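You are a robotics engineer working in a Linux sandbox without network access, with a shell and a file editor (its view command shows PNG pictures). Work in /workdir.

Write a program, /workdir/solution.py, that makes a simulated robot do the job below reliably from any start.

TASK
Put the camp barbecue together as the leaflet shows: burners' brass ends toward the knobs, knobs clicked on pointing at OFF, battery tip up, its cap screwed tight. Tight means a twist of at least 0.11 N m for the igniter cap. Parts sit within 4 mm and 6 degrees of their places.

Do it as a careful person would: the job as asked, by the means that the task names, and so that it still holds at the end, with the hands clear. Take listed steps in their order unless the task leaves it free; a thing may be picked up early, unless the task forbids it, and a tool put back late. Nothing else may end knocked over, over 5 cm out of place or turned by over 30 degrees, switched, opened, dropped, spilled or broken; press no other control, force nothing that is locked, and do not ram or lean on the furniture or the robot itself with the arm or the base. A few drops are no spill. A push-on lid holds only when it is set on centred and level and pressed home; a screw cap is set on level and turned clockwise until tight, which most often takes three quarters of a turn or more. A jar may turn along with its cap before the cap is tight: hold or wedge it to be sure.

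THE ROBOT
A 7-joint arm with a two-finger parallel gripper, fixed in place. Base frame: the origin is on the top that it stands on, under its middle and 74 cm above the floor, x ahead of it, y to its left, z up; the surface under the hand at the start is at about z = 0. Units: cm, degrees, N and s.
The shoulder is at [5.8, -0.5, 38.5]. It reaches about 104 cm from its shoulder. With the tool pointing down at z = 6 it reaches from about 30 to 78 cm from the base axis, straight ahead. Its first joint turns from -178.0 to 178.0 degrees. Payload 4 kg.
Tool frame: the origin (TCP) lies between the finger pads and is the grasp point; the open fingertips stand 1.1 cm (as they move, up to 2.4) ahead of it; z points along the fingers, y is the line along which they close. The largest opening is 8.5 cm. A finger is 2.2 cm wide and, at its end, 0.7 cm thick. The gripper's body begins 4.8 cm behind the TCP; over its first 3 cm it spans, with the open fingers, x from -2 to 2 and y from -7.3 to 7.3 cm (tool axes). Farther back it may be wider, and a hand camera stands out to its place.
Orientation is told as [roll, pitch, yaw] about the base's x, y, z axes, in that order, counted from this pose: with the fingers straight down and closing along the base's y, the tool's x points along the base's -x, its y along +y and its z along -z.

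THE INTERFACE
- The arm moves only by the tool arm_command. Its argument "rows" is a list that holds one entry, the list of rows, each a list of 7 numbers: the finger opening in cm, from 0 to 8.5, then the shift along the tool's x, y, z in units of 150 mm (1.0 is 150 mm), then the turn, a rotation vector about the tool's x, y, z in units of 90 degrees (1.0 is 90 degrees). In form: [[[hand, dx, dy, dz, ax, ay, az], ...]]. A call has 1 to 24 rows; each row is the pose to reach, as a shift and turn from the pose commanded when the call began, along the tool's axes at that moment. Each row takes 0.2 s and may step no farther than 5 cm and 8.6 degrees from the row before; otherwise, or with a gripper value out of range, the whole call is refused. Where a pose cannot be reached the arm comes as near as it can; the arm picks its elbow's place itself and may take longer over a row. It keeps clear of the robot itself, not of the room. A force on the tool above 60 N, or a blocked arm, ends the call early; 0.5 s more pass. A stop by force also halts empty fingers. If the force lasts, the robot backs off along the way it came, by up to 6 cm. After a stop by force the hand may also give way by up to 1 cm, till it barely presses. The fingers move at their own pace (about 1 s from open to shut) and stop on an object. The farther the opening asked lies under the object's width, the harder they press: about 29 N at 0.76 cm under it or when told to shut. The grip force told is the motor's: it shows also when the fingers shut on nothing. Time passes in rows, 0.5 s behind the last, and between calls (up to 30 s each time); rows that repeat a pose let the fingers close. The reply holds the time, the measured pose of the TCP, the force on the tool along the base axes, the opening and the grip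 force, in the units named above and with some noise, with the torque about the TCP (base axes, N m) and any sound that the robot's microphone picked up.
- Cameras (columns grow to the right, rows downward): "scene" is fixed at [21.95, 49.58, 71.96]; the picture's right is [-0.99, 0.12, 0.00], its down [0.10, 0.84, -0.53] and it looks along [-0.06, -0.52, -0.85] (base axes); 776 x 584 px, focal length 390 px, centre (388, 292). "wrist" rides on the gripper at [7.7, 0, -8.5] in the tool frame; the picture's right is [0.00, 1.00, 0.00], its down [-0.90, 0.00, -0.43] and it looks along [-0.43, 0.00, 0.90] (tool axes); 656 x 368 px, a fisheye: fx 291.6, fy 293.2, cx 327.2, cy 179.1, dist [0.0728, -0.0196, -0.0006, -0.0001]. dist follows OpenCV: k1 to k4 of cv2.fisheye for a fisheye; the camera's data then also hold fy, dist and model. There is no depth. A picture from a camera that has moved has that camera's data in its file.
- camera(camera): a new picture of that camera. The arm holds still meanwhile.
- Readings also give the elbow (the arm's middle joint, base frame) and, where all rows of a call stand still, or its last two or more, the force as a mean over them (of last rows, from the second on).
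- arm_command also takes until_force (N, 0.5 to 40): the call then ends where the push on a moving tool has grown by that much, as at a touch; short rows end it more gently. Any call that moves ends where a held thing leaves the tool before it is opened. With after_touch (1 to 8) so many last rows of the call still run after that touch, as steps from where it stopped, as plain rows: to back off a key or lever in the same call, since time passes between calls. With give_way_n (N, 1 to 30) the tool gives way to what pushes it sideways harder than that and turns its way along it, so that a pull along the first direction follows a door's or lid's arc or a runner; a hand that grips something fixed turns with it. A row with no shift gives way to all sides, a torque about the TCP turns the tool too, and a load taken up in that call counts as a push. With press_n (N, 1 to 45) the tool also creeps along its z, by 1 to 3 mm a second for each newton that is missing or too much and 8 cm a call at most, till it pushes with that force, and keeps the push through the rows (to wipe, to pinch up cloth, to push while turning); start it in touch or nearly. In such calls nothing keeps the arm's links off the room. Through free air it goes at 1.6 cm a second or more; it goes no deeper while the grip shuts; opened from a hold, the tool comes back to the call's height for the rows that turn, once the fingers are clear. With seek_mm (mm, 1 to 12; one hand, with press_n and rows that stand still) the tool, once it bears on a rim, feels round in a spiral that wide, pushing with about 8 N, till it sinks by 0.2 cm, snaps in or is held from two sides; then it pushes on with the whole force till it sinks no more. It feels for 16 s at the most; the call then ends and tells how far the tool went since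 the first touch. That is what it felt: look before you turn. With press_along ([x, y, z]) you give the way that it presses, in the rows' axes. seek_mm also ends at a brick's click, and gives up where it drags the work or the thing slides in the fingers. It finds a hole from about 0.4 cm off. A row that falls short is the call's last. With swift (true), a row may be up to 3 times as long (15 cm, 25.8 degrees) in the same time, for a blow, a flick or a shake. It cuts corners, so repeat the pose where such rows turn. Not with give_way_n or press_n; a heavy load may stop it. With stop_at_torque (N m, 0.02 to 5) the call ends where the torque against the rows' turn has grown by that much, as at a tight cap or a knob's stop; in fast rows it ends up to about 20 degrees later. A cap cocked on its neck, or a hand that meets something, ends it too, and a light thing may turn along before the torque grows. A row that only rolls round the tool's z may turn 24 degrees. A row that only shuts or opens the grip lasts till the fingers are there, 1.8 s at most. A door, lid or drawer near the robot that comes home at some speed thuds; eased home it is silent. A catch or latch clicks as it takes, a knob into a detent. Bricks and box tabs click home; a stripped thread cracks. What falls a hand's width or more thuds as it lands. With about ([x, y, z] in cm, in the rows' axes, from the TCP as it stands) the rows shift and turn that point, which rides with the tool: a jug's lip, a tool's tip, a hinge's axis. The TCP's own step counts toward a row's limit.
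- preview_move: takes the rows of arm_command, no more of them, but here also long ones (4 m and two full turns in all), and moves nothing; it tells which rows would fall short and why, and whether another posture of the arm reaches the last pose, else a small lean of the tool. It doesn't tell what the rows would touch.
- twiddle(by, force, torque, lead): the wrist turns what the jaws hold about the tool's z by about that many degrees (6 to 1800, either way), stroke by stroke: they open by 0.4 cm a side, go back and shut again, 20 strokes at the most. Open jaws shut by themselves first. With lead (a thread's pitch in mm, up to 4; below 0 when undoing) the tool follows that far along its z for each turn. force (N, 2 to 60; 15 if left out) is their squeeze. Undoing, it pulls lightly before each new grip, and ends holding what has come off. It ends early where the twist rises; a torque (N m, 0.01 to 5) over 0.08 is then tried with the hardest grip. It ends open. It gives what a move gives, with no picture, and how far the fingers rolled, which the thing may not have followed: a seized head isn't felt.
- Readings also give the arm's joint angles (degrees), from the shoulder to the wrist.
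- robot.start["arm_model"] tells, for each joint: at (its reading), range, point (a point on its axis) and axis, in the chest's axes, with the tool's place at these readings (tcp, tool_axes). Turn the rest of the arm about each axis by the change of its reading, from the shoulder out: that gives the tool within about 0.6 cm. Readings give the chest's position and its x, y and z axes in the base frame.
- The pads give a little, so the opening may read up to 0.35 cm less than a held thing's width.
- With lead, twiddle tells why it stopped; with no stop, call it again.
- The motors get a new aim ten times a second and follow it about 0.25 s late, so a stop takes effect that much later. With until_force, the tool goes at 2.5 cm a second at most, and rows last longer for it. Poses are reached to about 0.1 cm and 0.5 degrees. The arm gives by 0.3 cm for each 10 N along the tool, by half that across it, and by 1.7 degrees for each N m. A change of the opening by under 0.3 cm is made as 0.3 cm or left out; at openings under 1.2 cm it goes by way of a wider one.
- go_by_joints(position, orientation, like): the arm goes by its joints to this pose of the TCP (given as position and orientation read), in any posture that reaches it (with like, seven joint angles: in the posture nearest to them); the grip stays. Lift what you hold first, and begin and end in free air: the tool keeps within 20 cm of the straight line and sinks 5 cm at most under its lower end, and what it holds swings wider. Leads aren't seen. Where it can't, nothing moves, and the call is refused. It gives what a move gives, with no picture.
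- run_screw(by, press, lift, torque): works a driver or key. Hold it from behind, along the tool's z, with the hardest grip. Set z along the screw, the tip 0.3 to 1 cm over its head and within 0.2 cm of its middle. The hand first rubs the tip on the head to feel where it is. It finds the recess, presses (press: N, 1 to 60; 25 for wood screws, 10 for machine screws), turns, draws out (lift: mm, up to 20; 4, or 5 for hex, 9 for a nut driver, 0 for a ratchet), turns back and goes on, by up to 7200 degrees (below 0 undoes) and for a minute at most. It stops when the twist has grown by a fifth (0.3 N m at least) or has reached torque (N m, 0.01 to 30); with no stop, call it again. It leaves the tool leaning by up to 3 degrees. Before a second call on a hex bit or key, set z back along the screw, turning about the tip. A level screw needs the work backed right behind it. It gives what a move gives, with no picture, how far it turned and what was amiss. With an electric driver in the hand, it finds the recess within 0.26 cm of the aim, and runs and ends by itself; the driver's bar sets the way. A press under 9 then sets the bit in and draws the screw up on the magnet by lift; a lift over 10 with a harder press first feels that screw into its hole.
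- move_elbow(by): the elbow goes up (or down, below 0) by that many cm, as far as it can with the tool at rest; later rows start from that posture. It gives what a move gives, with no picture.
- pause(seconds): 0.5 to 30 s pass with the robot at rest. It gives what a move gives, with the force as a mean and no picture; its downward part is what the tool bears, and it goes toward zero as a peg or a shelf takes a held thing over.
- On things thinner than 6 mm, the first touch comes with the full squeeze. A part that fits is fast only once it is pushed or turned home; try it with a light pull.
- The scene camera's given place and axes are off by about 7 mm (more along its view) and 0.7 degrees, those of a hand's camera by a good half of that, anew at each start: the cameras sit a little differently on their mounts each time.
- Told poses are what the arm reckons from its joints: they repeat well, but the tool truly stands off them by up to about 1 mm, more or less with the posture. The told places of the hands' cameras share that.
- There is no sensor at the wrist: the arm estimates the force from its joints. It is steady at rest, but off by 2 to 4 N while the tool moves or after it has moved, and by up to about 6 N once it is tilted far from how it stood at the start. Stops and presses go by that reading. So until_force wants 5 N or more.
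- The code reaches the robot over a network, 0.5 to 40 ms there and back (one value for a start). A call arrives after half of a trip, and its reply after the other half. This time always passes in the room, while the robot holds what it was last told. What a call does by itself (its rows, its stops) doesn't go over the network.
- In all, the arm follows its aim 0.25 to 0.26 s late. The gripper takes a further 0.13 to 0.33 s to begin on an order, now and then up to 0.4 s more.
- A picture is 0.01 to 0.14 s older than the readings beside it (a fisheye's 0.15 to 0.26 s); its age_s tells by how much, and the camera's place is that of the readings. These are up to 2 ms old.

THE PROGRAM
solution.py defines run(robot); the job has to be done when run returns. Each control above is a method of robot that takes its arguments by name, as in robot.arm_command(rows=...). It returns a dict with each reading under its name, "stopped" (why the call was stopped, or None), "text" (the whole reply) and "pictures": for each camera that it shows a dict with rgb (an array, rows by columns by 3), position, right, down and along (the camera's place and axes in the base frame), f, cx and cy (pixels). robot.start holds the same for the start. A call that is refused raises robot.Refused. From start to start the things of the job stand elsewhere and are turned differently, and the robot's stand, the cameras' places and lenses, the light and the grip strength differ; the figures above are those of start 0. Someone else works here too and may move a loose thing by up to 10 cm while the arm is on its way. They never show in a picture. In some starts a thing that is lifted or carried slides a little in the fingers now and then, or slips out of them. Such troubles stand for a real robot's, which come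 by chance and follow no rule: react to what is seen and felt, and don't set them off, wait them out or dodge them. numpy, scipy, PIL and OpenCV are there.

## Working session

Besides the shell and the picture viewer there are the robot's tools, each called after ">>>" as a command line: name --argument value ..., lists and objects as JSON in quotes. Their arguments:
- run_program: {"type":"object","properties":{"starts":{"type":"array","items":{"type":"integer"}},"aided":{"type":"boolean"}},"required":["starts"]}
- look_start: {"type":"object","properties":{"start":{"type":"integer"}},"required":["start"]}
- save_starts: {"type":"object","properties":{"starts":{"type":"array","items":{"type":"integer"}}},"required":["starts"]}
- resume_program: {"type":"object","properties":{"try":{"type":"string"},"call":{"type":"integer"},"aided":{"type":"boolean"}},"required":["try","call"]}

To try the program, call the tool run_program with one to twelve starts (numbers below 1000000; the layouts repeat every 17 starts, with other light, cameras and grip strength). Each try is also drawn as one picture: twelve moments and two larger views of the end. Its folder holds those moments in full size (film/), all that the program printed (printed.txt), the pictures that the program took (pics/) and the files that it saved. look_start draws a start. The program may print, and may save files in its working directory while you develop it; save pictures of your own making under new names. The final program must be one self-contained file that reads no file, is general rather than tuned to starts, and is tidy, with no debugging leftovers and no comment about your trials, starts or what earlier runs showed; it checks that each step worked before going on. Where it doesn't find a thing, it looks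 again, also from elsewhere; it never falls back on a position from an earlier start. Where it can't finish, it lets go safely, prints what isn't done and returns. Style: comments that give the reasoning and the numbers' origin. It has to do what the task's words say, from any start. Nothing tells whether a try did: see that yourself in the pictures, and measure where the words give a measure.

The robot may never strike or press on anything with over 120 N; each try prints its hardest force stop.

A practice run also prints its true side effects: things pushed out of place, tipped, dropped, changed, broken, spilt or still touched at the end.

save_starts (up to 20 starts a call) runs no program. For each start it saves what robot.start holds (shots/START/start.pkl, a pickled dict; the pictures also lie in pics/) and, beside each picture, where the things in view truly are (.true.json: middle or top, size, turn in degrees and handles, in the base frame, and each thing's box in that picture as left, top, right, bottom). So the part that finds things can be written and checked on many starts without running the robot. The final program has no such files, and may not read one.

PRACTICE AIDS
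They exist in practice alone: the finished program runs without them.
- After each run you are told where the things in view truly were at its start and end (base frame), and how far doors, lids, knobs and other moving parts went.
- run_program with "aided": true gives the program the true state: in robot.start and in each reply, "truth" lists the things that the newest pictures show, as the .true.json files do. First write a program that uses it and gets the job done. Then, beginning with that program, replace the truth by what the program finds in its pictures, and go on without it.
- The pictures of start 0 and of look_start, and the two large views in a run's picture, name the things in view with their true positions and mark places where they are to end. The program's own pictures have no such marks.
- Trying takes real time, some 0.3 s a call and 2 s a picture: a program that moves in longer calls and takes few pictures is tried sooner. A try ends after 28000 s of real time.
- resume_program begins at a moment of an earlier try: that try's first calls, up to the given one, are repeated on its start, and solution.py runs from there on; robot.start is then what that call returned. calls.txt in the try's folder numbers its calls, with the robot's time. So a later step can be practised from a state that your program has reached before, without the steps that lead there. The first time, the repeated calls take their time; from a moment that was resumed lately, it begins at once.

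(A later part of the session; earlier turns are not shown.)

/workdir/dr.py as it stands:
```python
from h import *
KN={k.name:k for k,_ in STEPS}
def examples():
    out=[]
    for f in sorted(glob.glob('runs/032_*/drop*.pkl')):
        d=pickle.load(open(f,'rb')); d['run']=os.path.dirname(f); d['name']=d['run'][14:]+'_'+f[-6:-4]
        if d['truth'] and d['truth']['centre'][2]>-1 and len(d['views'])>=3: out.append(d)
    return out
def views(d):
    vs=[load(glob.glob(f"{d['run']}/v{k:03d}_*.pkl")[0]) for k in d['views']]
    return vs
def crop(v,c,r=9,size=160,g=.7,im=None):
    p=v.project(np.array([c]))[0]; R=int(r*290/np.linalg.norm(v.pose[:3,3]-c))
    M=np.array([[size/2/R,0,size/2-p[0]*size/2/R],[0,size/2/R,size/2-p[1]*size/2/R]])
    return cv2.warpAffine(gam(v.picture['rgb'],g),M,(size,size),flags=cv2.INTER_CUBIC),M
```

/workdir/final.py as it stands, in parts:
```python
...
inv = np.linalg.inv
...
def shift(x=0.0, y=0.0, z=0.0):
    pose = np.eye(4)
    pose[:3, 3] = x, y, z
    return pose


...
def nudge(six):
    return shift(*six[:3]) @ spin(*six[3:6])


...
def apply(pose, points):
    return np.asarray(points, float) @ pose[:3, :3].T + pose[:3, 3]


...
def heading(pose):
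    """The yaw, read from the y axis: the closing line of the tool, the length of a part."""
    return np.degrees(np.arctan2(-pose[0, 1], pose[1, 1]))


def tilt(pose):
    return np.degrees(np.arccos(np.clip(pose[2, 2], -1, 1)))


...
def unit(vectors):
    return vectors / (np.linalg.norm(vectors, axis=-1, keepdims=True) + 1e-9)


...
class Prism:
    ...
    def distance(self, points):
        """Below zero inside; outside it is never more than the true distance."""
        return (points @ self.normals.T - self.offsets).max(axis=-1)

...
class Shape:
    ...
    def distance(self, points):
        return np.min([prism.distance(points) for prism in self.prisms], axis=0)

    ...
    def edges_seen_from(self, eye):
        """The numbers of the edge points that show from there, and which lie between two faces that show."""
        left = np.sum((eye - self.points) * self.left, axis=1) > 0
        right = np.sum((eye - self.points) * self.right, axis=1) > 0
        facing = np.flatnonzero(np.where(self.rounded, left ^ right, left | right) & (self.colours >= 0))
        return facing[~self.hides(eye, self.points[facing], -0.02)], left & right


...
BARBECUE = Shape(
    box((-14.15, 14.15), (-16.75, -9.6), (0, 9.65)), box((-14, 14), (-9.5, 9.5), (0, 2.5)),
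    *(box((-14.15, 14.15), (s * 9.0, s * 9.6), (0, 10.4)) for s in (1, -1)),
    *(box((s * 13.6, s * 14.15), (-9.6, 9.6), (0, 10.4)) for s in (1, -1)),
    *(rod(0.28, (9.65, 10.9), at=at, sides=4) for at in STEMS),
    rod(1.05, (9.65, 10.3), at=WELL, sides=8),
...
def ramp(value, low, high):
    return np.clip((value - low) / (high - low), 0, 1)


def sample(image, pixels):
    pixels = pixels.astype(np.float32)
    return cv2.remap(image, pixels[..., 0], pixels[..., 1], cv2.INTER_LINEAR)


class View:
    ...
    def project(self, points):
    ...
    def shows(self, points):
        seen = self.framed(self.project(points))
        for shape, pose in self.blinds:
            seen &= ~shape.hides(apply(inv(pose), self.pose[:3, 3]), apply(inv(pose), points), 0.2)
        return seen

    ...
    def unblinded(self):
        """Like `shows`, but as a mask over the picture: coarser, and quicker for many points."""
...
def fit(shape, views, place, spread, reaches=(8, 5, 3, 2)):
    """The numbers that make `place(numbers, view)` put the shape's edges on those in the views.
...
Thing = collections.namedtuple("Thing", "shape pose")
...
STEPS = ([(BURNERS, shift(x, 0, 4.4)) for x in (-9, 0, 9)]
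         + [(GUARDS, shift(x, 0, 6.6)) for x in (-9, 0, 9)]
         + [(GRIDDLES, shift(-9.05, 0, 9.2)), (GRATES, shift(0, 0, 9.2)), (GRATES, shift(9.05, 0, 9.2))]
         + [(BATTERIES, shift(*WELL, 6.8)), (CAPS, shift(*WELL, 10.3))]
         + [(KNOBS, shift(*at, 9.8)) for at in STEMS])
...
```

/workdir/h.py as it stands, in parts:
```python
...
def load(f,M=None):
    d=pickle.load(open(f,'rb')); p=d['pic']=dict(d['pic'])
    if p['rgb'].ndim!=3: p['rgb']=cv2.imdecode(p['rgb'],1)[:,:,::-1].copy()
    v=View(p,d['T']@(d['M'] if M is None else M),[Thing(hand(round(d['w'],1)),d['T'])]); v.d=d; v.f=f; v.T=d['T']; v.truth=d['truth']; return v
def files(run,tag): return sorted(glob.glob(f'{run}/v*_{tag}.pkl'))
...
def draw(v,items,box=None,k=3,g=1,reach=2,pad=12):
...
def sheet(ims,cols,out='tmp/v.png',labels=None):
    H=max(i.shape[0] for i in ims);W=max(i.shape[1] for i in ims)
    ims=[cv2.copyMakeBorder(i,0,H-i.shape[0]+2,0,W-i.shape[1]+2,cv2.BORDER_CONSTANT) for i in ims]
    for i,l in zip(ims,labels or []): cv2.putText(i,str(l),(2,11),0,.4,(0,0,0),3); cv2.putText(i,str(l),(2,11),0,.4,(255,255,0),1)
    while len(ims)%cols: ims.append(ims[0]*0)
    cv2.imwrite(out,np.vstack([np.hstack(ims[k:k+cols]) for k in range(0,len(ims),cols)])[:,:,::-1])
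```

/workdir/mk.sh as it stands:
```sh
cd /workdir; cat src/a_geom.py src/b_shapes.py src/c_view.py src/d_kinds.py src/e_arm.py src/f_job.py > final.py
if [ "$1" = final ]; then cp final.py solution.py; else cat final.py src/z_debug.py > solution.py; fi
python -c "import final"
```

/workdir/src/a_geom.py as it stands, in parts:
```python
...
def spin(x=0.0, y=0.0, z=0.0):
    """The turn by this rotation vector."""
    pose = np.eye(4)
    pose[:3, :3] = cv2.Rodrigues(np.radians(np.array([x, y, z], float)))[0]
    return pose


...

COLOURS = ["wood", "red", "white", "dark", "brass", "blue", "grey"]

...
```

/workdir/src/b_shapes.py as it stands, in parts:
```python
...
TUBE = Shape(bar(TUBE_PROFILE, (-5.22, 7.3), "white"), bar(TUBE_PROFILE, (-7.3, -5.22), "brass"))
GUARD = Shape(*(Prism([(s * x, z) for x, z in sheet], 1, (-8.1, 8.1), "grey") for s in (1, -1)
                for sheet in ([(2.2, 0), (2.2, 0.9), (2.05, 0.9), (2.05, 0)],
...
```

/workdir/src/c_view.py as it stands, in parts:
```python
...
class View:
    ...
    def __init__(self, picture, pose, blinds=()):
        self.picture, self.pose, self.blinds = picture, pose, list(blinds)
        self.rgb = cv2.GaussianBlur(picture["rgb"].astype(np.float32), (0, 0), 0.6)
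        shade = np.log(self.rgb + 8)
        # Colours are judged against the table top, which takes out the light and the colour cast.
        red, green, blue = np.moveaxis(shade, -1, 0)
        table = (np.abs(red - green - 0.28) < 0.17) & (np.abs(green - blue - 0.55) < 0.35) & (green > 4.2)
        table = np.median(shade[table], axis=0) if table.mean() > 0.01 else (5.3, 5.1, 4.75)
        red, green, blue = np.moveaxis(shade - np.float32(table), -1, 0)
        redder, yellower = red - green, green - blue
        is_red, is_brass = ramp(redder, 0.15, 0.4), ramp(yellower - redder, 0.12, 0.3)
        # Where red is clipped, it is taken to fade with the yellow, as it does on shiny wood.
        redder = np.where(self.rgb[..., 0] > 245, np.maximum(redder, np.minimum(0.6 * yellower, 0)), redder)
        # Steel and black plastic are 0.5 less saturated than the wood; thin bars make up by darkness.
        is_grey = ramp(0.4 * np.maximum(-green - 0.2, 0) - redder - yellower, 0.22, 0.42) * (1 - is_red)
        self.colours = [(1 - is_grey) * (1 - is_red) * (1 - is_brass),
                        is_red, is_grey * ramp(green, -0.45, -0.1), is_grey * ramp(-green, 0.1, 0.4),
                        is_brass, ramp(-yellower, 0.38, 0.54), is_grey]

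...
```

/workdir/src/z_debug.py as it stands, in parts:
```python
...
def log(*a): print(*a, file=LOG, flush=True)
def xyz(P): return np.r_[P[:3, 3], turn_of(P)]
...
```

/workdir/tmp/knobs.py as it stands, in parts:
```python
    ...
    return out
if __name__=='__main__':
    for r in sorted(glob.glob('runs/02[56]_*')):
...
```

View /workdir/tmp/v.png

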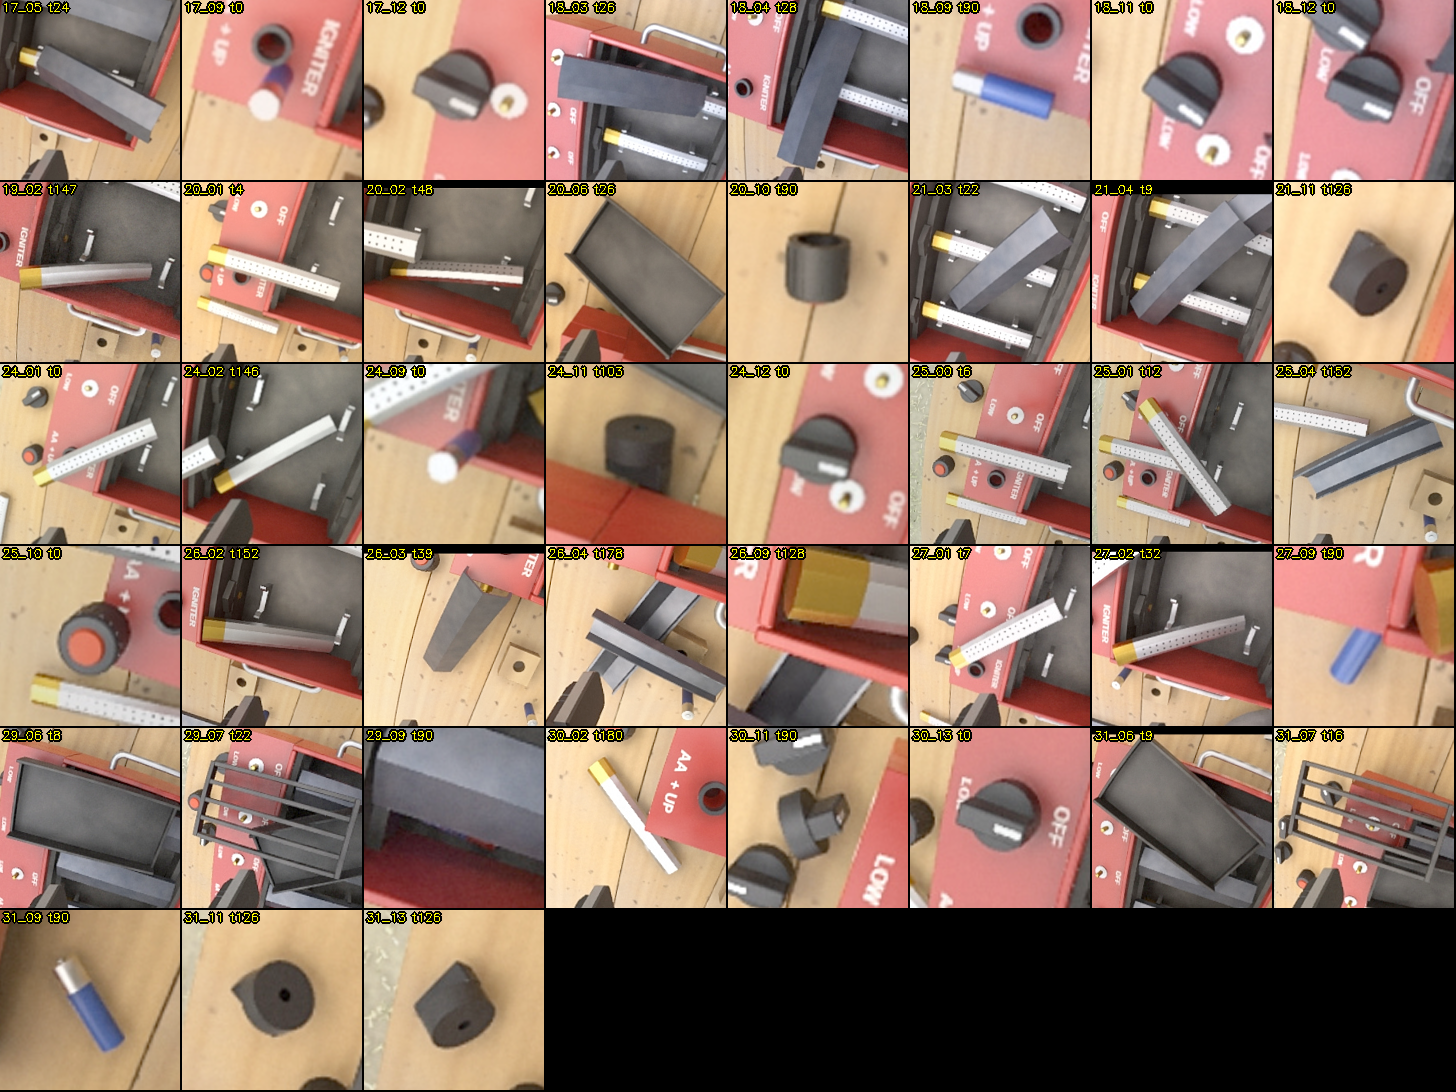

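```bash
cd /workdir; cat > hunt.py <<'E'
from dr import *
RANDOM=np.random.default_rng(0)
def grain(view, blur):
    key=('g',blur)
    if key not in view.__dict__:
        level = view.rgb.mean(axis=-1, keepdims=True) + 20
        slope = (cv2.Sobel(view.rgb, -1, 1, 0) + 1j * cv2.Sobel(view.rgb, -1, 0, 1)) / 8 / level
        doubled = np.sum(slope ** 2, axis=-1)
        size = np.abs(doubled) + 1e-9
        doubled = doubled / size * ramp(np.sqrt(size), 0.025, 0.1) * view.unblinded
        f = cv2.GaussianBlur(np.float32(np.dstack([doubled.real, doubled.imag])), (0, 0), blur) * np.hypot(blur, 1) * 0.8
        f = f[...,0]+1j*f[...,1]
        k=np.ones((int(blur)*2+1,)*2,np.uint8)
        view.__dict__[key]=(f / np.maximum(np.abs(f), 1)).astype(np.complex64), np.array([cv2.GaussianBlur(cv2.dilate(np.float32(c),k),(0,0),blur/2) for c in view.colours])
    return view.__dict__[key]
WAYS=unit(np.random.default_rng(1).normal(size=(400,3)))
@functools.lru_cache(None)
def sights(shape,K=48):
    middle=sum(shape.bounds)/2; out=[]
    for way in WAYS:
        seen,creases=shape.edges_seen_from(middle+25*way)
        w=np.where(creases[seen],.4,1)*np.where(np.abs(shape.tangents[seen,1])>.7,1,2 if shape.radius>5 else 1)
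        out.append(seen[np.searchsorted(np.cumsum(w)/w.sum(),(np.arange(K)+.5)/K)])
    return np.array(out)
def rate(shape,views,R,t,blur):
    middle=sum(shape.bounds)/2; total=0
    for v in views:
        eye=np.einsum('nji,nj->ni',R,v.pose[:3,3]-t)
        idx=sights(shape)[np.argmax(eye@WAYS.T,axis=1)]
        p=(shape.points[idx]-middle)@R.transpose(0,2,1)+t[:,None]
        a=v.project(p); d=v.project(p+.05*shape.tangents[idx]@R.transpose(0,2,1))-a
        d=d[...,0]+1j*d[...,1]; d=-d/np.conj(d+1e-9)
        f,c=grain(v,blur)
        x=np.clip(a[...,0]+.5,0,655).astype(int); y=np.clip(a[...,1]+.5,0,367).astype(int)
        e=np.clip((f[y,x]*np.conj(d)).real,0,1)
        total=total+np.where(v.unblinded[y,x]>0,(0.15+e)*(0.1+c[shape.colours[idx],y,x]),.15).mean(axis=1)
    return total/len(views)
def hunt(shape,views,frame,half,things,log=None,N=300000,rng=RANDOM):
    t0=time.time()
    middle=sum(shape.bounds)/2; cell=0.5; reach=half+shape.radius
    axes=[np.arange(-reach,reach,cell)]*2+[np.arange(-cell,17,cell)]
    grid=np.stack(np.meshgrid(*axes,indexing='ij'),-1)+[*frame[:2,3],0]
    G=grid.reshape(-1,3); own=np.unique(shape.colours[shape.colours>=0])
    s,w=0.1,0.3
    for v in views:
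        a=v.project(G); x=np.clip(a[...,0]+.5,0,655).astype(int); y=np.clip(a[...,1]+.5,0,367).astype(int)
        c=grain(v,2)[1][own].max(axis=0); u=v.unblinded[y,x]
        s=s+u*c[y,x]; w=w+u
    V=(s/w)**2; solid=G[:,2]<0
    for th in things:
        q=apply(inv(th.pose),G); k=np.flatnonzero(np.all((q>th.shape.bounds[0])&(q<th.shape.bounds[1]),axis=1))
        solid[k[th.shape.distance(q[k])<-0.1]]=True
    V=np.where(solid,-1,V).reshape(grid.shape[:3])
    bones=(shape.points[np.linspace(0,len(shape.points)-1,24).astype(int)]-middle)*0.85
    def fill(R,t):
        i=np.rint((bones@R.transpose(0,2,1)+t[:,None]-grid[0,0,0])/cell).astype(int)
        return V[tuple(np.clip(i[...,k],0,V.shape[k]-1) for k in range(3))]
    pr=np.maximum(V.ravel(),0)**2*(np.abs(G[:,:2]-frame[:2,3]).max(axis=1)<half)*(G[:,2]<13.5)
    t=G[rng.choice(len(G),N,p=pr/pr.sum())]+rng.uniform(-.25,.25,(N,3))
    R=Rotation.random(N,random_state=rng).as_matrix()
    if shape.radius>5: k=np.abs(R[:,2,1])<0.77; R,t=R[k],t[k]
    if shape.bounds[1][0]>4: k=np.abs(R[:,2,2])>0.6; R,t=R[k],t[k]
    sc=np.concatenate([fill(R[i:i+20000],t[i:i+20000]).mean(axis=1) for i in range(0,len(t),20000)])
    k=np.argsort(-sc)[:20000]; R,t=R[k],t[k]
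    def score(R,t,blur): return np.concatenate([rate(shape,views,R[i:i+4000],t[i:i+4000],blur)*(1-2*(fill(R[i:i+4000],t[i:i+4000])<0).mean(axis=1)) for i in range(0,len(t),4000)])
    t1=time.time()
    sc=score(R,t,7)
    if log: log('init',R,t,sc)
    size=(shape.bounds[1]-shape.bounds[0])/2; arm=np.hypot(np.roll(size,1),np.roll(size,2))
    for keep,blur,rounds in ((600,7,16),(200,4,30),(60,2.5,50),(30,1.5,50)):
        k=np.argsort(-sc)[:keep]; R,t=R[k],t[k]; sc=score(R,t,blur)
        for _ in range(rounds):
            step=blur/12*rng.normal(size=(keep,6))*(rng.random((keep,6))<.5)*np.exp(rng.normal(0,.7,(keep,1)))
            R2=R@Rotation.from_rotvec(step[:,:3]/arm).as_matrix(); t2=t+np.einsum('nij,nj->ni',R,step[:,3:]*np.maximum(size/4,1))
            s2=score(R2,t2,blur); b=s2>sc; R[b],t[b],sc[b]=R2[b],t2[b],s2[b]
        if log: log(blur,R,t,sc)
    t2=time.time(); out=[]
    for i in np.argsort(-sc):
        P=shift(*t[i]); P[:3,:3]=R[i]
        if any(np.abs(P-o[3]).max()<.3 for o in out): continue
        n,sh=fit(shape,views,lambda n,_:P@nudge(n)@shift(*-middle),[1,1,1,10,10,10],(5,3,2))
        out.append((sh,sc[i],P@nudge(n)@shift(*-middle),P))
        if len(out)>=8: break
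    return sorted(out,key=lambda o:-o[0]),(t1-t0,t2-t1,time.time()-t2)
def context(d):
    return [Thing(BARBECUE,d['B'])]+[Thing(k.shape,d['B']@s) for k,s in STEPS[:d['fitted']]]+[Thing(KN[n].shape,P) for n,P in d['loose']]
def judge(d,P):
    sh=KN[d['kind']].shape; tr=d['truth']
    return np.linalg.norm(apply(P,sum(sh.bounds)/2)-tr['centre']),tilt(P),tr['tilt']
if __name__=='__main__':
    E=examples(); sel=sys.argv[1:]
    if sel and sel[0].isdigit() and len(sel[0])==1: E=E[int(sel[0])::2]
    elif sel: E=[d for d in E if d['name'] in sel]
    for d in E:
        if not sel[0][-2:].isdigit() and d['truth']['tilt']<3 and d['truth']['centre'][2]<3: continue
        vs=views(d); kind=KN[d['kind']]
        for v in vs: v.unblinded; v.blinds.append(Thing(BARBECUE,d['B']))
        out,tm=hunt(kind.shape,vs,d['P'],7,context(d))
        pickle.dump(out,open(f"tmp/h_{d['name']}.pkl",'wb'))
        print(d['name'],d['kind'][-5:],'t',d['truth']['tilt'],'|',' | '.join('%.2f %.2f e%.1f t%d'%(o[0],o[1],*judge(d,o[2])[:2]) for o in out[:2]),'%.0fs'%sum(tm),flush=True)
E
export OMP_NUM_THREADS=1 OPENBLAS_NUM_THREADS=1; (python hunt.py 0 > tmp/o0 2>&1 &  python hunt.py 1 > tmp/o1 2>&1; wait); sort -k2,2 tmp/o0 tmp/o1
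```

```text
29_07 grate t 22 | 0.40 0.93 e0.2 t157 | 0.40 1.02 e0.2 t157 3s
31_07 grate t 16 | 0.53 0.87 e0.3 t163 | 0.53 0.85 e0.3 t163 3s
17_05 guard t 24 | 0.17 0.97 e9.7 t0 | 0.17 0.79 e9.7 t0 3s
18_03 guard t 26 | 0.11 0.71 e9.4 t49 | 0.10 0.70 e9.4 t49 3s
18_04 guard t 28 | 0.27 0.91 e0.1 t28 | 0.27 0.94 e0.1 t28 3s
19_03 guard t 0 | 0.50 0.96 e0.1 t0 | 0.50 0.96 e0.1 t0 2s
19_04 guard t 0 | 0.53 1.00 e0.1 t0 | 0.53 1.01 e0.1 t0 2s
20_04 guard t 0 | 0.52 1.09 e0.3 t0 | 0.51 0.95 e0.3 t0 2s
21_03 guard t 22 | 0.18 0.93 e0.1 t22 | 0.18 0.83 e0.1 t22 2s
21_04 guard t 9 | 0.23 0.96 e0.2 t8 | 0.23 0.91 e0.2 t8 2s
21_05 guard t 0 | 0.58 1.07 e0.2 t0 | 0.57 1.07 e0.2 t0 2s
25_04 guard t 152 | 0.50 1.00 e0.1 t152 | 0.50 1.00 e0.1 t152 2s
25_05 guard t 0 | 0.52 1.06 e0.1 t0 | 0.52 1.06 e0.1 t0 2s
26_03 guard t 39 | 0.53 0.94 e0.1 t38 | 0.53 0.95 e0.1 t38 2s
26_04 guard t 178 | 0.44 0.90 e3.8 t152 | 0.44 0.95 e3.8 t152 2s
27_03 guard t 0 | 0.56 0.79 e0.1 t0 | 0.56 1.05 e0.1 t0 2s
30_03 guard t 0 | 0.55 0.90 e11.3 t0 | 0.55 0.95 e11.3 t0 2s
17_06 iddle t 0 | 0.57 0.94 e0.1 t179 | 0.57 0.96 e0.1 t179 3s
18_06 iddle t 0 | 0.53 0.83 e0.5 t179 | 0.53 0.80 e0.5 t179 3s
19_06 iddle t 0 | 0.55 0.72 e0.1 t0 | 0.55 0.87 e0.1 t0 3s
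20_06 iddle t 26 | 0.57 0.99 e0.2 t25 | 0.57 1.03 e0.2 t25 2s
21_06 iddle t 0 | 0.59 0.81 e0.1 t0 | 0.59 0.98 e0.1 t0 2s
24_06 iddle t 0 | 0.61 0.78 e0.2 t179 | 0.58 0.72 e0.2 t0 2s
29_06 iddle t 8 | 0.45 0.89 e0.1 t172 | 0.43 1.05 e0.2 t7 3s
31_06 iddle t 9 | 0.35 1.00 e0.2 t8 | 0.35 0.98 e0.2 t8 3s
17_12 knob t 0 | 0.06 0.55 e9.9 t112 | 0.06 0.55 e9.0 t98 2s
17_13 knob t 0 | 0.52 0.74 e0.1 t0 2s
18_11 knob t 0 | 0.11 0.54 e8.5 t157 | 0.10 0.50 e8.2 t136 2s
18_12 knob t 0 | 0.26 0.56 e0.3 t117 | 0.11 0.50 e8.5 t111 2s
19_12 knob t 0 | 0.60 0.70 e0.1 t1 2s
20_12 knob t 0 | 0.59 0.92 e0.2 t0 2s
21_11 knob t 126 | 0.61 0.76 e0.2 t126 | 0.60 0.76 e0.2 t126 2s
24_11 knob t 103 | 0.12 0.53 e13.5 t116 | 0.11 0.53 e12.2 t116 2s
24_12 knob t 0 | 0.48 0.82 e0.1 t0 | 0.48 0.59 e0.1 t1 2s
25_13 knob t 0 | 0.59 0.76 e0.1 t0 2s
26_11 knob t 0 | 0.59 0.58 e0.1 t0 | 0.59 0.47 e0.1 t0 2s
27_11 knob t 0 | 0.58 0.76 e0.1 t0 2s
29_13 knob t 0 | 0.65 0.95 e0.1 t0 2s
30_11 knob t 90 | 0.59 0.41 e5.1 t0 | 0.59 0.41 e3.8 t0 2s
30_13 knob t 0 | 0.17 0.52 e11.2 t85 | 0.16 0.54 e10.6 t93 3s
31_11 knob t 126 | 0.63 0.78 e0.2 t126 | 0.63 0.78 e0.2 t126 3s
31_13 knob t 126 | 0.63 0.80 e0.3 t125 | 0.63 0.79 e0.2 t125 3s
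20_10 r cap t 90 | 0.68 0.92 e0.2 t90 | 0.67 0.89 e0.2 t90 2s
25_10 r cap t 0 | 0.11 0.65 e9.6 t95 | 0.11 0.65 e9.5 t103 2s
29_10 r cap t 0 | 0.71 0.75 e0.2 t0 | 0.71 0.74 e0.2 t0 2s
17_09 ttery t 0 | 0.47 0.83 e0.2 t0 | 0.10 0.37 e7.2 t90 2s
18_09 ttery t 90 | 0.11 0.42 e8.0 t76 | 0.10 0.42 e8.3 t78 2s
24_09 ttery t 0 | 0.11 0.47 e9.5 t80 | 0.11 0.47 e9.5 t80 2s
26_09 ttery t 128 | 0.11 0.54 e3.4 t77 | 0.10 0.54 e3.3 t79 2s
27_09 ttery t 90 | 0.27 0.60 e1.4 t130 | 0.27 0.59 e1.5 t133 2s
29_09 ttery t 90 | 0.15 0.53 e4.3 t72 | 0.15 0.51 e4.3 t74 2s
31_09 ttery t 90 | 0.08 0.45 e11.9 t82 | 0.07 0.46 e11.4 t89 2s
19_02 urner t 147 | 0.23 0.52 e0.2 t98 | 0.23 0.47 e0.2 t82 3s
20_01 urner t 4 | 0.38 0.76 e0.2 t6 | 0.34 0.74 e0.2 t165 2s
20_02 urner t 48 | 0.24 0.51 e1.2 t83 | 0.21 0.43 e0.8 t72 2s
24_01 urner t 0 | 0.31 0.68 e0.2 t10 | 0.31 0.84 e0.3 t114 2s
24_02 urner t 146 | 0.29 0.67 e0.7 t81 | 0.27 0.69 e0.6 t92 2s
25_00 urner t 6 | 0.34 0.64 e0.2 t6 | 0.33 0.66 e0.2 t173 2s
25_01 urner t 12 | 0.27 0.69 e0.2 t165 | 0.27 0.77 e0.2 t80 2s
26_02 urner t 152 | 0.34 0.46 e11.7 t125 | 0.34 0.43 e11.8 t70 2s
27_01 urner t 7 | 0.32 0.74 e0.0 t164 | 0.32 0.70 e0.1 t22 2s
27_02 urner t 32 | 0.19 0.37 e0.2 t101 | 0.18 0.41 e0.2 t78 2s
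30_02 urner t 180 | 0.26 0.70 e0.3 t73 | 0.26 0.65 e0.2 t83 2s
```

```bash
cd /workdir; cat > tmp/q.py <<'E'
import sys; sys.path.insert(0,'.')
from dr import *
def tone(v,pts):
    shade=np.log(v.rgb+8); r,g,b=np.moveaxis(shade,-1,0)
    table = (np.abs(r - g - 0.28) < 0.17) & (np.abs(g - b - 0.55) < 0.35) & (g > 4.2)
    t=np.median(shade[table],axis=0); ok=v.shows(pts)
    if ok.sum()<5: return None
    s=np.median(sample(shade,v.project(pts[ok])[None])[0]-t,axis=0); return np.array([s[0]-s[1],s[1]-s[2],s[1]])
g=np.array([(x,y,2.1-abs(x)*.55) for x in(-1.5,-.7,.7,1.5) for y in np.linspace(-6,6,9)])
fl=np.array([(x,y,2.5) for x in(-4.5,4.5) for y in np.linspace(-3,3,9)])
for r in sorted(glob.glob('runs/031_*')+glob.glob('runs/026_*'))[::2]:
    G=[];F=[];D=[]
    for f in files(r,'check_seat'):
        v=load(f); s=v.d['step']; B=v.d['B']
        if 3<=s<=5: G.append(tone(v,apply(B@STEPS[s][1],g)))
        if s<3: F.append(tone(v,apply(B,fl)))
        if s==6: D.append(tone(v,apply(B@STEPS[s][1],g*[1,1,0.2])))
    if G: print(r[5:],'guard',*[x for x in G if x is not None][:2],'floor',*[x for x in F if x is not None][:2],'griddle',*D[:1])
E
python tmp/q.py
```

```text
026_start103 guard [-0.19 -0.37 -0.42] [-0.23 -0.42 -0.42] floor [-0.18 -0.3  -0.45] [-0.16 -0.28 -0.53] griddle [-0.17 -0.3  -0.61]
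026_start106 guard [-0.21 -0.38 -0.42] [-0.21 -0.37 -0.36] floor [-0.17 -0.31 -0.56] [-0.15 -0.28 -0.6 ] griddle [-0.18 -0.31 -0.64]
026_start110 guard [-0.18 -0.39 -0.44] [-0.19 -0.36 -0.37] floor [-0.15 -0.29 -0.56] [-0.14 -0.27 -0.6 ] griddle [-0.16 -0.29 -0.59]
026_start112 guard [-0.17 -0.37 -0.47] [-0.25 -0.42 -0.56] floor [-0.17 -0.3  -0.49] [-0.17 -0.28 -0.51] griddle [-0.16 -0.3  -0.77]
026_start114 guard [-0.2  -0.39 -0.43] [-0.21 -0.4  -0.38] floor [-0.17 -0.28 -0.49] [-0.16 -0.26 -0.5 ] griddle [-0.18 -0.3  -0.74]
026_start117 guard [-0.18 -0.38 -0.45] [-0.19 -0.37 -0.4 ] floor [-0.16 -0.3  -0.44] [-0.15 -0.26 -0.52] griddle [-0.15 -0.28 -0.74]
031_start119 guard [-0.21 -0.42 -0.67] [-0.23 -0.44 -0.6 ] floor [-0.16 -0.28 -0.52] [-0.14 -0.29 -0.54] griddle [-0.17 -0.29 -0.55]
031_start121 guard [-0.18 -0.37 -0.43] [-0.18 -0.37 -0.36] floor [-0.14 -0.28 -0.61] [-0.15 -0.27 -0.55] griddle [-0.16 -0.31 -0.5 ]
031_start123 guard [-0.19 -0.4  -0.6 ] [-0.15 -0.35 -0.44] floor [-0.16 -0.26 -0.5 ] [-0.12 -0.25 -0.61] griddle [-0.11 -0.26 -0.57]
031_start125 guard [-0.18 -0.39 -0.45] [-0.19 -0.37 -0.41] floor [-0.16 -0.29 -0.54] [-0.15 -0.27 -0.62] griddle [-0.16 -0.28 -0.6 ]
```

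```bash
cd /workdir; python - <<'E'
p='src/a_geom.py'; s=open(p).read()
s=s.replace('"blue", "grey"]','"blue", "grey", "slate"]'); open(p,'w').write(s)
p='src/b_shapes.py'; s=open(p).read()
s=s.replace('(-8.1, 8.1), "grey")','(-8.1, 8.1), "slate")'); open(p,'w').write(s)
p='src/c_view.py'; s=open(p).read()
s=s.replace("ramp(-yellower, 0.38, 0.54), is_grey]","ramp(-yellower, 0.38, 0.54), is_grey,\n                        is_grey * (0.3 + 0.7 * ramp(-cv2.blur(yellower, (3, 3)), 0.27, 0.36))]"); open(p,'w').write(s)
s=open('hunt.py').read()
a=s.index('@functools.lru_cache'); b=s.index('def context')
s=s[:a]+'''@functools.lru_cache(None)
def sights(shape,K=48):
    middle=sum(shape.bounds)/2; out=[]
    for way in WAYS:
        seen,creases=shape.edges_seen_from(middle+25*way)
        w=np.where(creases[seen],.4,1)*np.where(np.abs(shape.tangents[seen,1])>.7,1,2 if shape.radius>5 else 1)
        k=seen[np.searchsorted(np.cumsum(w)/w.sum(),(np.arange(K)+.5)/K)]
        sign=np.where(np.cross(shape.tangents[k],shape.left[k]+shape.right[k])@way>0,1,-1)
        out.append(np.c_[shape.points[k]-middle,shape.tangents[k]*sign[:,None],shape.colours[k],creases[k]])
    return np.array(out)
def look(a,z): return a[np.clip(z.imag+.5,0,367).astype(int),np.clip(z.real+.5,0,655).astype(int)]
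def rate(shape,views,R,t,blur):
    total=0
    for v in views:
        eye=np.einsum('nji,nj->ni',R,v.pose[:3,3]-t)
        S=sights(shape)[np.argmax(eye@WAYS.T,axis=1)]
        p=S[...,:3]@R.transpose(0,2,1)+t[:,None]
        a=v.project(p)@[1,1j]; n=1j*(v.project(p+.05*S[...,3:6]@R.transpose(0,2,1))@[1,1j]-a); n/=np.abs(n)+1e-9
        f,c=grain(v,blur); col=S[...,6].astype(int)
        e=np.clip((look(f,a)*np.conj(n*n)).real,0,1)
        def own(z): return c[col,np.clip(z.imag+.5,0,367).astype(int),np.clip(z.real+.5,0,655).astype(int)]
        i,o=own(a+n*blur),own(a-n*blur)
        total=total+np.where(look(v.unblinded,a)>0,(0.2+e)*(0.05+i)*np.where(S[...,7]>0,o*.7,1-.75*o),.1).mean(axis=1)
    return total/len(views)
def holes(views,pose):
    ys = np.arange(-4.5, 5, 0.1); out=0
    points = apply(pose,np.stack(np.meshgrid([-.3,.3], ys, [1.58]), axis=-1)[:, :, 0])
    for view in views:
        if unit(view.pose[:3,3]-pose[:3,3])@pose[:3,2]>.3:
            shade = np.log(sample(view.rgb, view.project(points)).mean(axis=-1) + 8)
            out += np.abs(np.exp(2j * np.pi * ys / 0.7) @ np.clip(shade - cv2.blur(shade, (1, 7)),-.2,.2)).mean() / len(ys)
    return out/len(views)
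def hunt(shape,views,frame,half,things,log=None,N=300000,rng=RANDOM):
    t0=time.time()
    middle=sum(shape.bounds)/2; cell=0.5; reach=half+shape.radius
    axes=[np.arange(-reach,reach,cell)]*2+[np.arange(-cell,17,cell)]
    grid=np.stack(np.meshgrid(*axes,indexing='ij'),-1)+[*frame[:2,3],0]
    G=grid.reshape(-1,3); own=np.unique(shape.colours[shape.colours>=0])
    s,w=0.1,0.3
    for v in views:
        a=v.project(G)@[1,1j]; u=look(v.unblinded,a)
        s=s+u*look(cv2.dilate(np.float32(np.max([v.colours[k] for k in own],axis=0)),np.ones((5,5))),a); w=w+u
    V=(s/w)**2; solid=G[:,2]<-0.3
    for th in things:
        q=apply(inv(th.pose),G); k=np.flatnonzero(np.all((q>th.shape.bounds[0]-.3)&(q<th.shape.bounds[1]+.3),axis=1))
        solid[k[th.shape.distance(q[k])<(-0.2 if th.shape is BARBECUE else 0.25)]]=True
    from scipy.ndimage import uniform_filter
    V=V.reshape(grid.shape[:3]); V=V*(1-.85*uniform_filter(V,(13,13,1),mode='nearest'))
    V=np.where(solid.reshape(V.shape),-1,V)
    bones=(shape.points[np.linspace(0,len(shape.points)-1,24).astype(int)]-middle)*0.9
    def fill(R,t):
        i=np.rint((bones@R.transpose(0,2,1)+t[:,None]-grid[0,0,0])/cell).astype(int)
        return V[tuple(np.clip(i[...,k],0,V.shape[k]-1) for k in range(3))]
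    pr=np.maximum(V.ravel(),0)**3*(np.abs(G[:,:2]-frame[:2,3]).max(axis=1)<half)*(G[:,2]<13.5)
    if shape.radius<5: N=40000
    t=G[rng.choice(len(G),N,p=pr/pr.sum())]+rng.uniform(-.25,.25,(N,3))
    R=Rotation.random(N,random_state=rng).as_matrix()
    if shape.radius>5: k=np.abs(R[:,2,1])<0.77; R,t=R[k],t[k]
    if shape.bounds[1][0]>4: k=R[:,2,2]>0.6; R,t=R[k],t[k]
    sc=np.concatenate([fill(R[i:i+20000],t[i:i+20000]).mean(axis=1) for i in range(0,len(t),20000)])
    k=np.argsort(-sc)[:30000]; R,t=R[k],t[k]
    def score(R,t,blur): return np.concatenate([rate(shape,views,R[i:i+4000],t[i:i+4000],blur)*(1-1.5*(fill(R[i:i+4000],t[i:i+4000])<0).mean(axis=1)) for i in range(0,len(t),4000)])
    t1=time.time()
    sc=score(R,t,6)
    size=(shape.bounds[1]-shape.bounds[0])/2; arm=np.hypot(np.roll(size,1),np.roll(size,2))
    for keep,blur,rounds in ((1500,6,20),(500,4,30),(150,2.5,50),(50,1.5,80)):
        k=np.argsort(-sc)[:keep]; R,t=R[k],t[k]; sc=score(R,t,blur)
        for _ in range(rounds):
            step=blur/12*rng.normal(size=(keep,6))*(rng.random((keep,6))<.5)*np.exp(rng.normal(0,.7,(keep,1)))
            R2=R@Rotation.from_rotvec(step[:,:3]/arm).as_matrix(); t2=t+np.einsum('nij,nj->ni',R,step[:,3:]*np.maximum(size/4,1))
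            s2=score(R2,t2,blur); b=s2>sc; R[b],t[b],sc[b]=R2[b],t2[b],s2[b]
    t2=time.time(); out=[]; starts=[]
    for i in np.argsort(-sc):
        P=shift(*t[i]); P[:3,:3]=R[i]
        if len(starts)<6 and not any(np.abs(P-o).max()<.3 for o in starts): starts.append(P)
    if shape is TUBE: starts=[starts[0]@spin(y=r) for r in range(0,360,20)]
    for P in starts:
        n,sh=fit(shape,views,lambda n,_:P@nudge(n)@shift(*-middle),[1,1,1,10,10,10],(5,3,2))
        P=P@nudge(n); Q=P@shift(*-middle)
        out.append((sh,score(P[None,:3,:3],P[None,:3,3],1.5)[0],Q,holes(views,Q) if shape is TUBE else 0))
    return sorted(out,key=lambda o:-o[0]-o[1]-5*o[3]),(t1-t0,t2-t1,time.time()-t2)
'''+s[b:]
s=s.replace("np.array([cv2.GaussianBlur(cv2.dilate(np.float32(c),k),(0,0),blur/2) for c in view.colours])","np.array([cv2.GaussianBlur(np.float32(c),(0,0),blur/2) for c in view.colours])")
s=s.replace("'%.2f %.2f e%.1f t%d'%(o[0],o[1],*judge(d,o[2])[:2]) for o in out[:2]","'%.2f %.2f e%.1f t%d'%(o[0],o[1],*judge(d,o[2])[:2])+(' h%.3f'%o[3] if o[3] else '') for o in out[:1]")
s=s.replace("if not sel[0][-2:].isdigit() and","if len(sel[0])==1 and")
open('hunt.py','w').write(s)
E
sh mk.sh; export OMP_NUM_THREADS=1 OPENBLAS_NUM_THREADS=1; (python hunt.py 0 > tmp/o0 2>&1 &  python hunt.py 1 > tmp/o1 2>&1; wait); sort -k2,2 tmp/o0 tmp/o1
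```

```text
29_07 grate t 22 | 0.40 0.55 e0.2 t22 4s
31_07 grate t 16 | 0.53 0.62 e0.3 t16 4s
17_05 guard t 24 | 0.32 0.47 e0.1 t24 4s
18_03 guard t 26 | 0.26 0.44 e0.2 t25 4s
18_04 guard t 28 | 0.27 0.43 e0.1 t28 4s
21_03 guard t 22 | 0.25 0.41 e0.1 t22 4s
21_04 guard t 9 | 0.29 0.39 e0.1 t8 4s
25_04 guard t 152 | 0.33 0.42 e0.1 t152 4s
26_03 guard t 39 | 0.28 0.37 e0.1 t38 4s
26_04 guard t 178 | 0.25 0.35 e3.8 t152 4s
20_06 iddle t 26 | 0.57 0.79 e0.2 t25 4s
29_06 iddle t 8 | 0.42 0.65 e0.2 t7 4s
31_06 iddle t 9 | 0.35 0.51 e0.2 t8 4s
17_12 knob t 0 | 0.52 0.63 e0.1 t0 3s
18_11 knob t 0 | 0.53 0.66 e0.1 t0 3s
18_12 knob t 0 | 0.48 0.63 e3.6 t0 3s
21_11 knob t 126 | 0.61 0.67 e0.2 t126 3s
24_11 knob t 103 | 0.55 0.35 e0.1 t103 3s
24_12 knob t 0 | 0.48 0.61 e0.1 t0 3s
30_11 knob t 90 | 0.57 0.51 e0.1 t90 3s
30_13 knob t 0 | 0.53 0.65 e0.1 t0 3s
31_11 knob t 126 | 0.64 0.71 e0.2 t126 3s
31_13 knob t 126 | 0.64 0.72 e0.2 t125 4s
20_10 r cap t 90 | 0.66 0.85 e0.2 t90 3s
25_10 r cap t 0 | 0.68 0.90 e0.2 t1 3s
17_09 ttery t 0 | 0.48 0.67 e0.2 t0 3s
18_09 ttery t 90 | 0.49 0.54 e0.2 t90 3s
24_09 ttery t 0 | 0.47 0.65 e0.2 t0 3s
26_09 ttery t 128 | 0.53 0.49 e0.1 t127 3s
27_09 ttery t 90 | 0.64 0.55 e0.1 t89 3s
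29_09 ttery t 90 | 0.25 0.23 e0.3 t135 3s
31_09 ttery t 90 | 0.56 0.50 e0.3 t89 3s
19_02 urner t 147 | 0.24 0.34 e0.2 t98 4s
20_01 urner t 4 | 0.35 0.64 e0.2 t44 h0.031 4s
20_02 urner t 48 | 0.35 0.41 e11.7 t4 h0.067 4s
24_01 urner t 0 | 0.32 0.53 e0.1 t0 h0.052 4s
24_02 urner t 146 | 0.29 0.48 e0.6 t82 h0.001 4s
25_00 urner t 6 | 0.33 0.50 e0.2 t6 h0.071 4s
25_01 urner t 12 | 0.29 0.51 e0.2 t15 h0.076 4s
26_02 urner t 152 | 0.18 0.29 e0.4 t77 h0.001 5s
27_01 urner t 7 | 0.32 0.56 e0.1 t52 h0.020 4s
27_02 urner t 32 | 0.19 0.26 e0.3 t31 h0.031 4s
30_02 urner t 180 | 0.25 0.49 e0.1 t21 h0.002 4s
```

```bash
cd /workdir; cat > tmp/q.py <<'E'
import sys; sys.path.insert(0,'.')
from hunt import *
ims=[]
for nm in ('24_01','30_02','25_01'):
    d=[d for d in examples() if d['name']==nm][0]; P=pickle.load(open(f'tmp/h_{nm}.pkl','rb'))[0][2]
    if nm=='30_02': P=shift(*d['truth']['centre'][:2])@spin(z=heading(P))
    for v in views(d):
        far=[y for y in (-6.5,6.5)]; y=min(far,key=lambda y:np.linalg.norm(apply(P,(0,y,.8))-v.pose[:3,3]))
        im,M=crop(v,apply(P,(0,y,.8)),2.6,340,1.3)
        seen,cr=TUBE.edges_seen_from(apply(inv(P),v.pose[:3,3]))
        for q in v.project(apply(P,TUBE.points[seen]))@M[:,:2].T+M[:,2]: cv2.circle(im,tuple(np.int32(np.round(q)).tolist()),1,(0,200,0),-1)
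        ims.append(im)
sheet(ims,4)
E
python tmp/q.py
```

```text
(no output)
```

View /workdir/tmp/v.png

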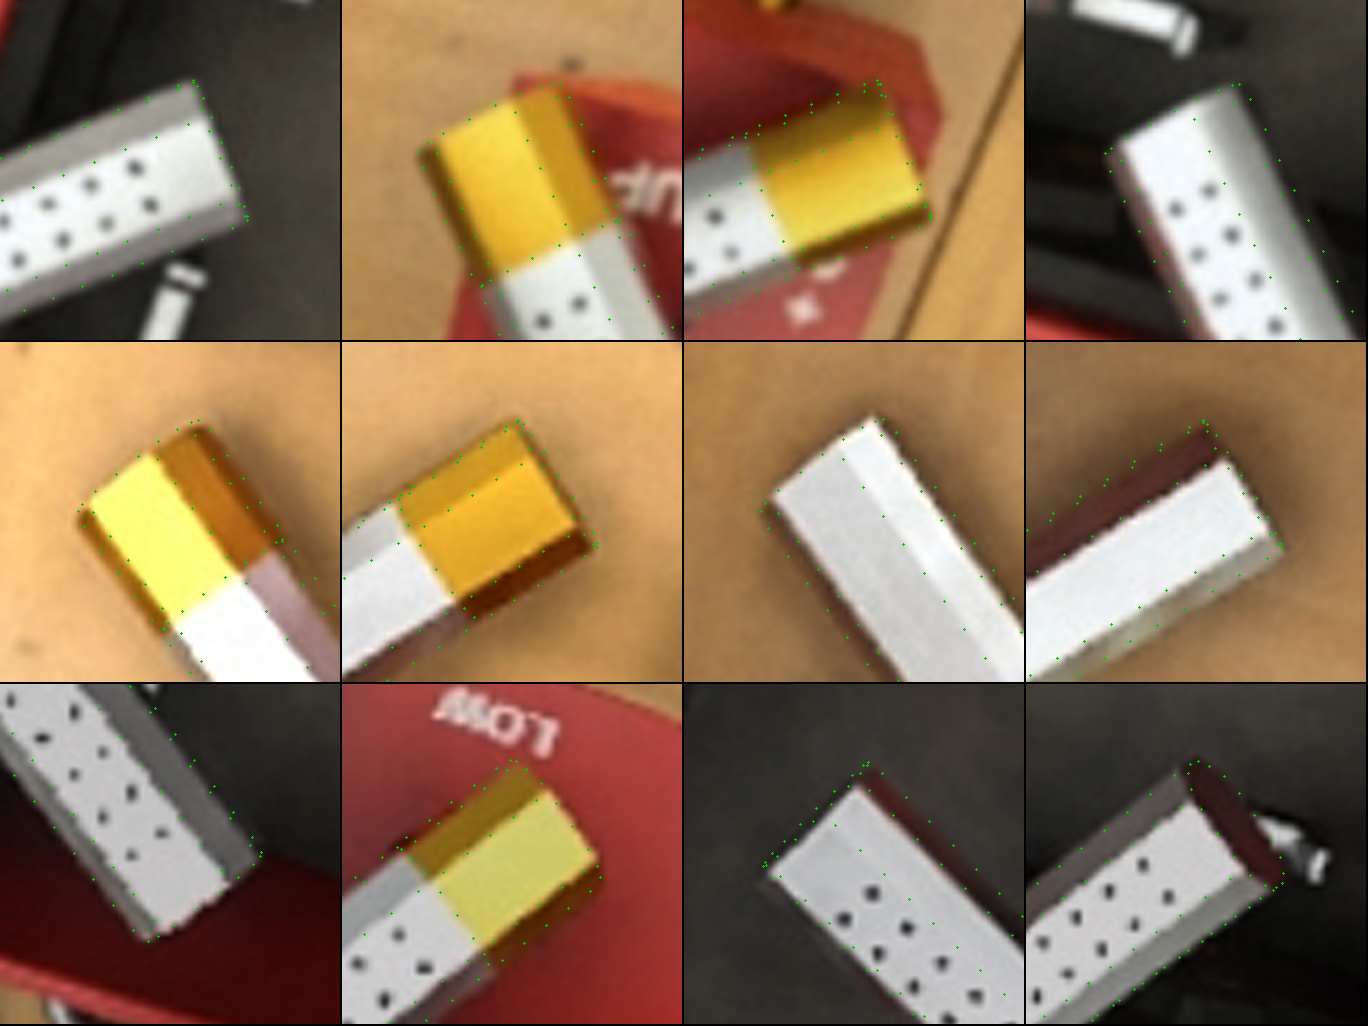

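```bash
cd /workdir; cat > tmp/q.py <<'E'
import sys; sys.path.insert(0,'.')
from hunt import *
import final
# colour-blind: mean oriented slope along long lines of the cross-section, for upright tubes with known pose
acc=0;n=0
xs=np.arange(-1.4,1.41,.02); zs=np.arange(-.2,1.9,.02)
ys=np.linspace(-4.5,6.5,12)
for nm in ('24_01','30_02','25_00'):
    d=[d for d in examples() if d['name']==nm][0]; P=pickle.load(open(f'tmp/h_{nm}.pkl','rb'))[0][2]
    if nm=='30_02': P=shift(*d['truth']['centre'][:2])@spin(z=heading(P))
    print(nm,xyz(P),d['truth']['centre'],d['truth']['size'] if 'size' in d['truth'] else d['truth'])
ims=[]
for r in ('runs/031_start126','runs/031_start124'):
    v=load(files(r,'take')[0]); H=v.T@v.d['held'][1]
    ims.append(draw(v,[(TUBE,H)],box=(270,70,390,230),k=5,g=1.6))
sheet(ims,2)
E
python tmp/q.py
```

```text
24_01 [ 44.61   4.65  10.5   -0.23   1.15 177.14] [44.6, 4.7, 11.2] [2.2, 14.6, 1.6]
30_02 [36.6  16.5   0.    0.    0.   96.32] [36.6, 16.5, 0.8] [2.2, 14.6, 1.6]
25_00 [ 46.5   17.24  10.06   1.94   7.93 138.91] [46.7, 17.4, 10.8] [2.2, 14.6, 1.6]
```

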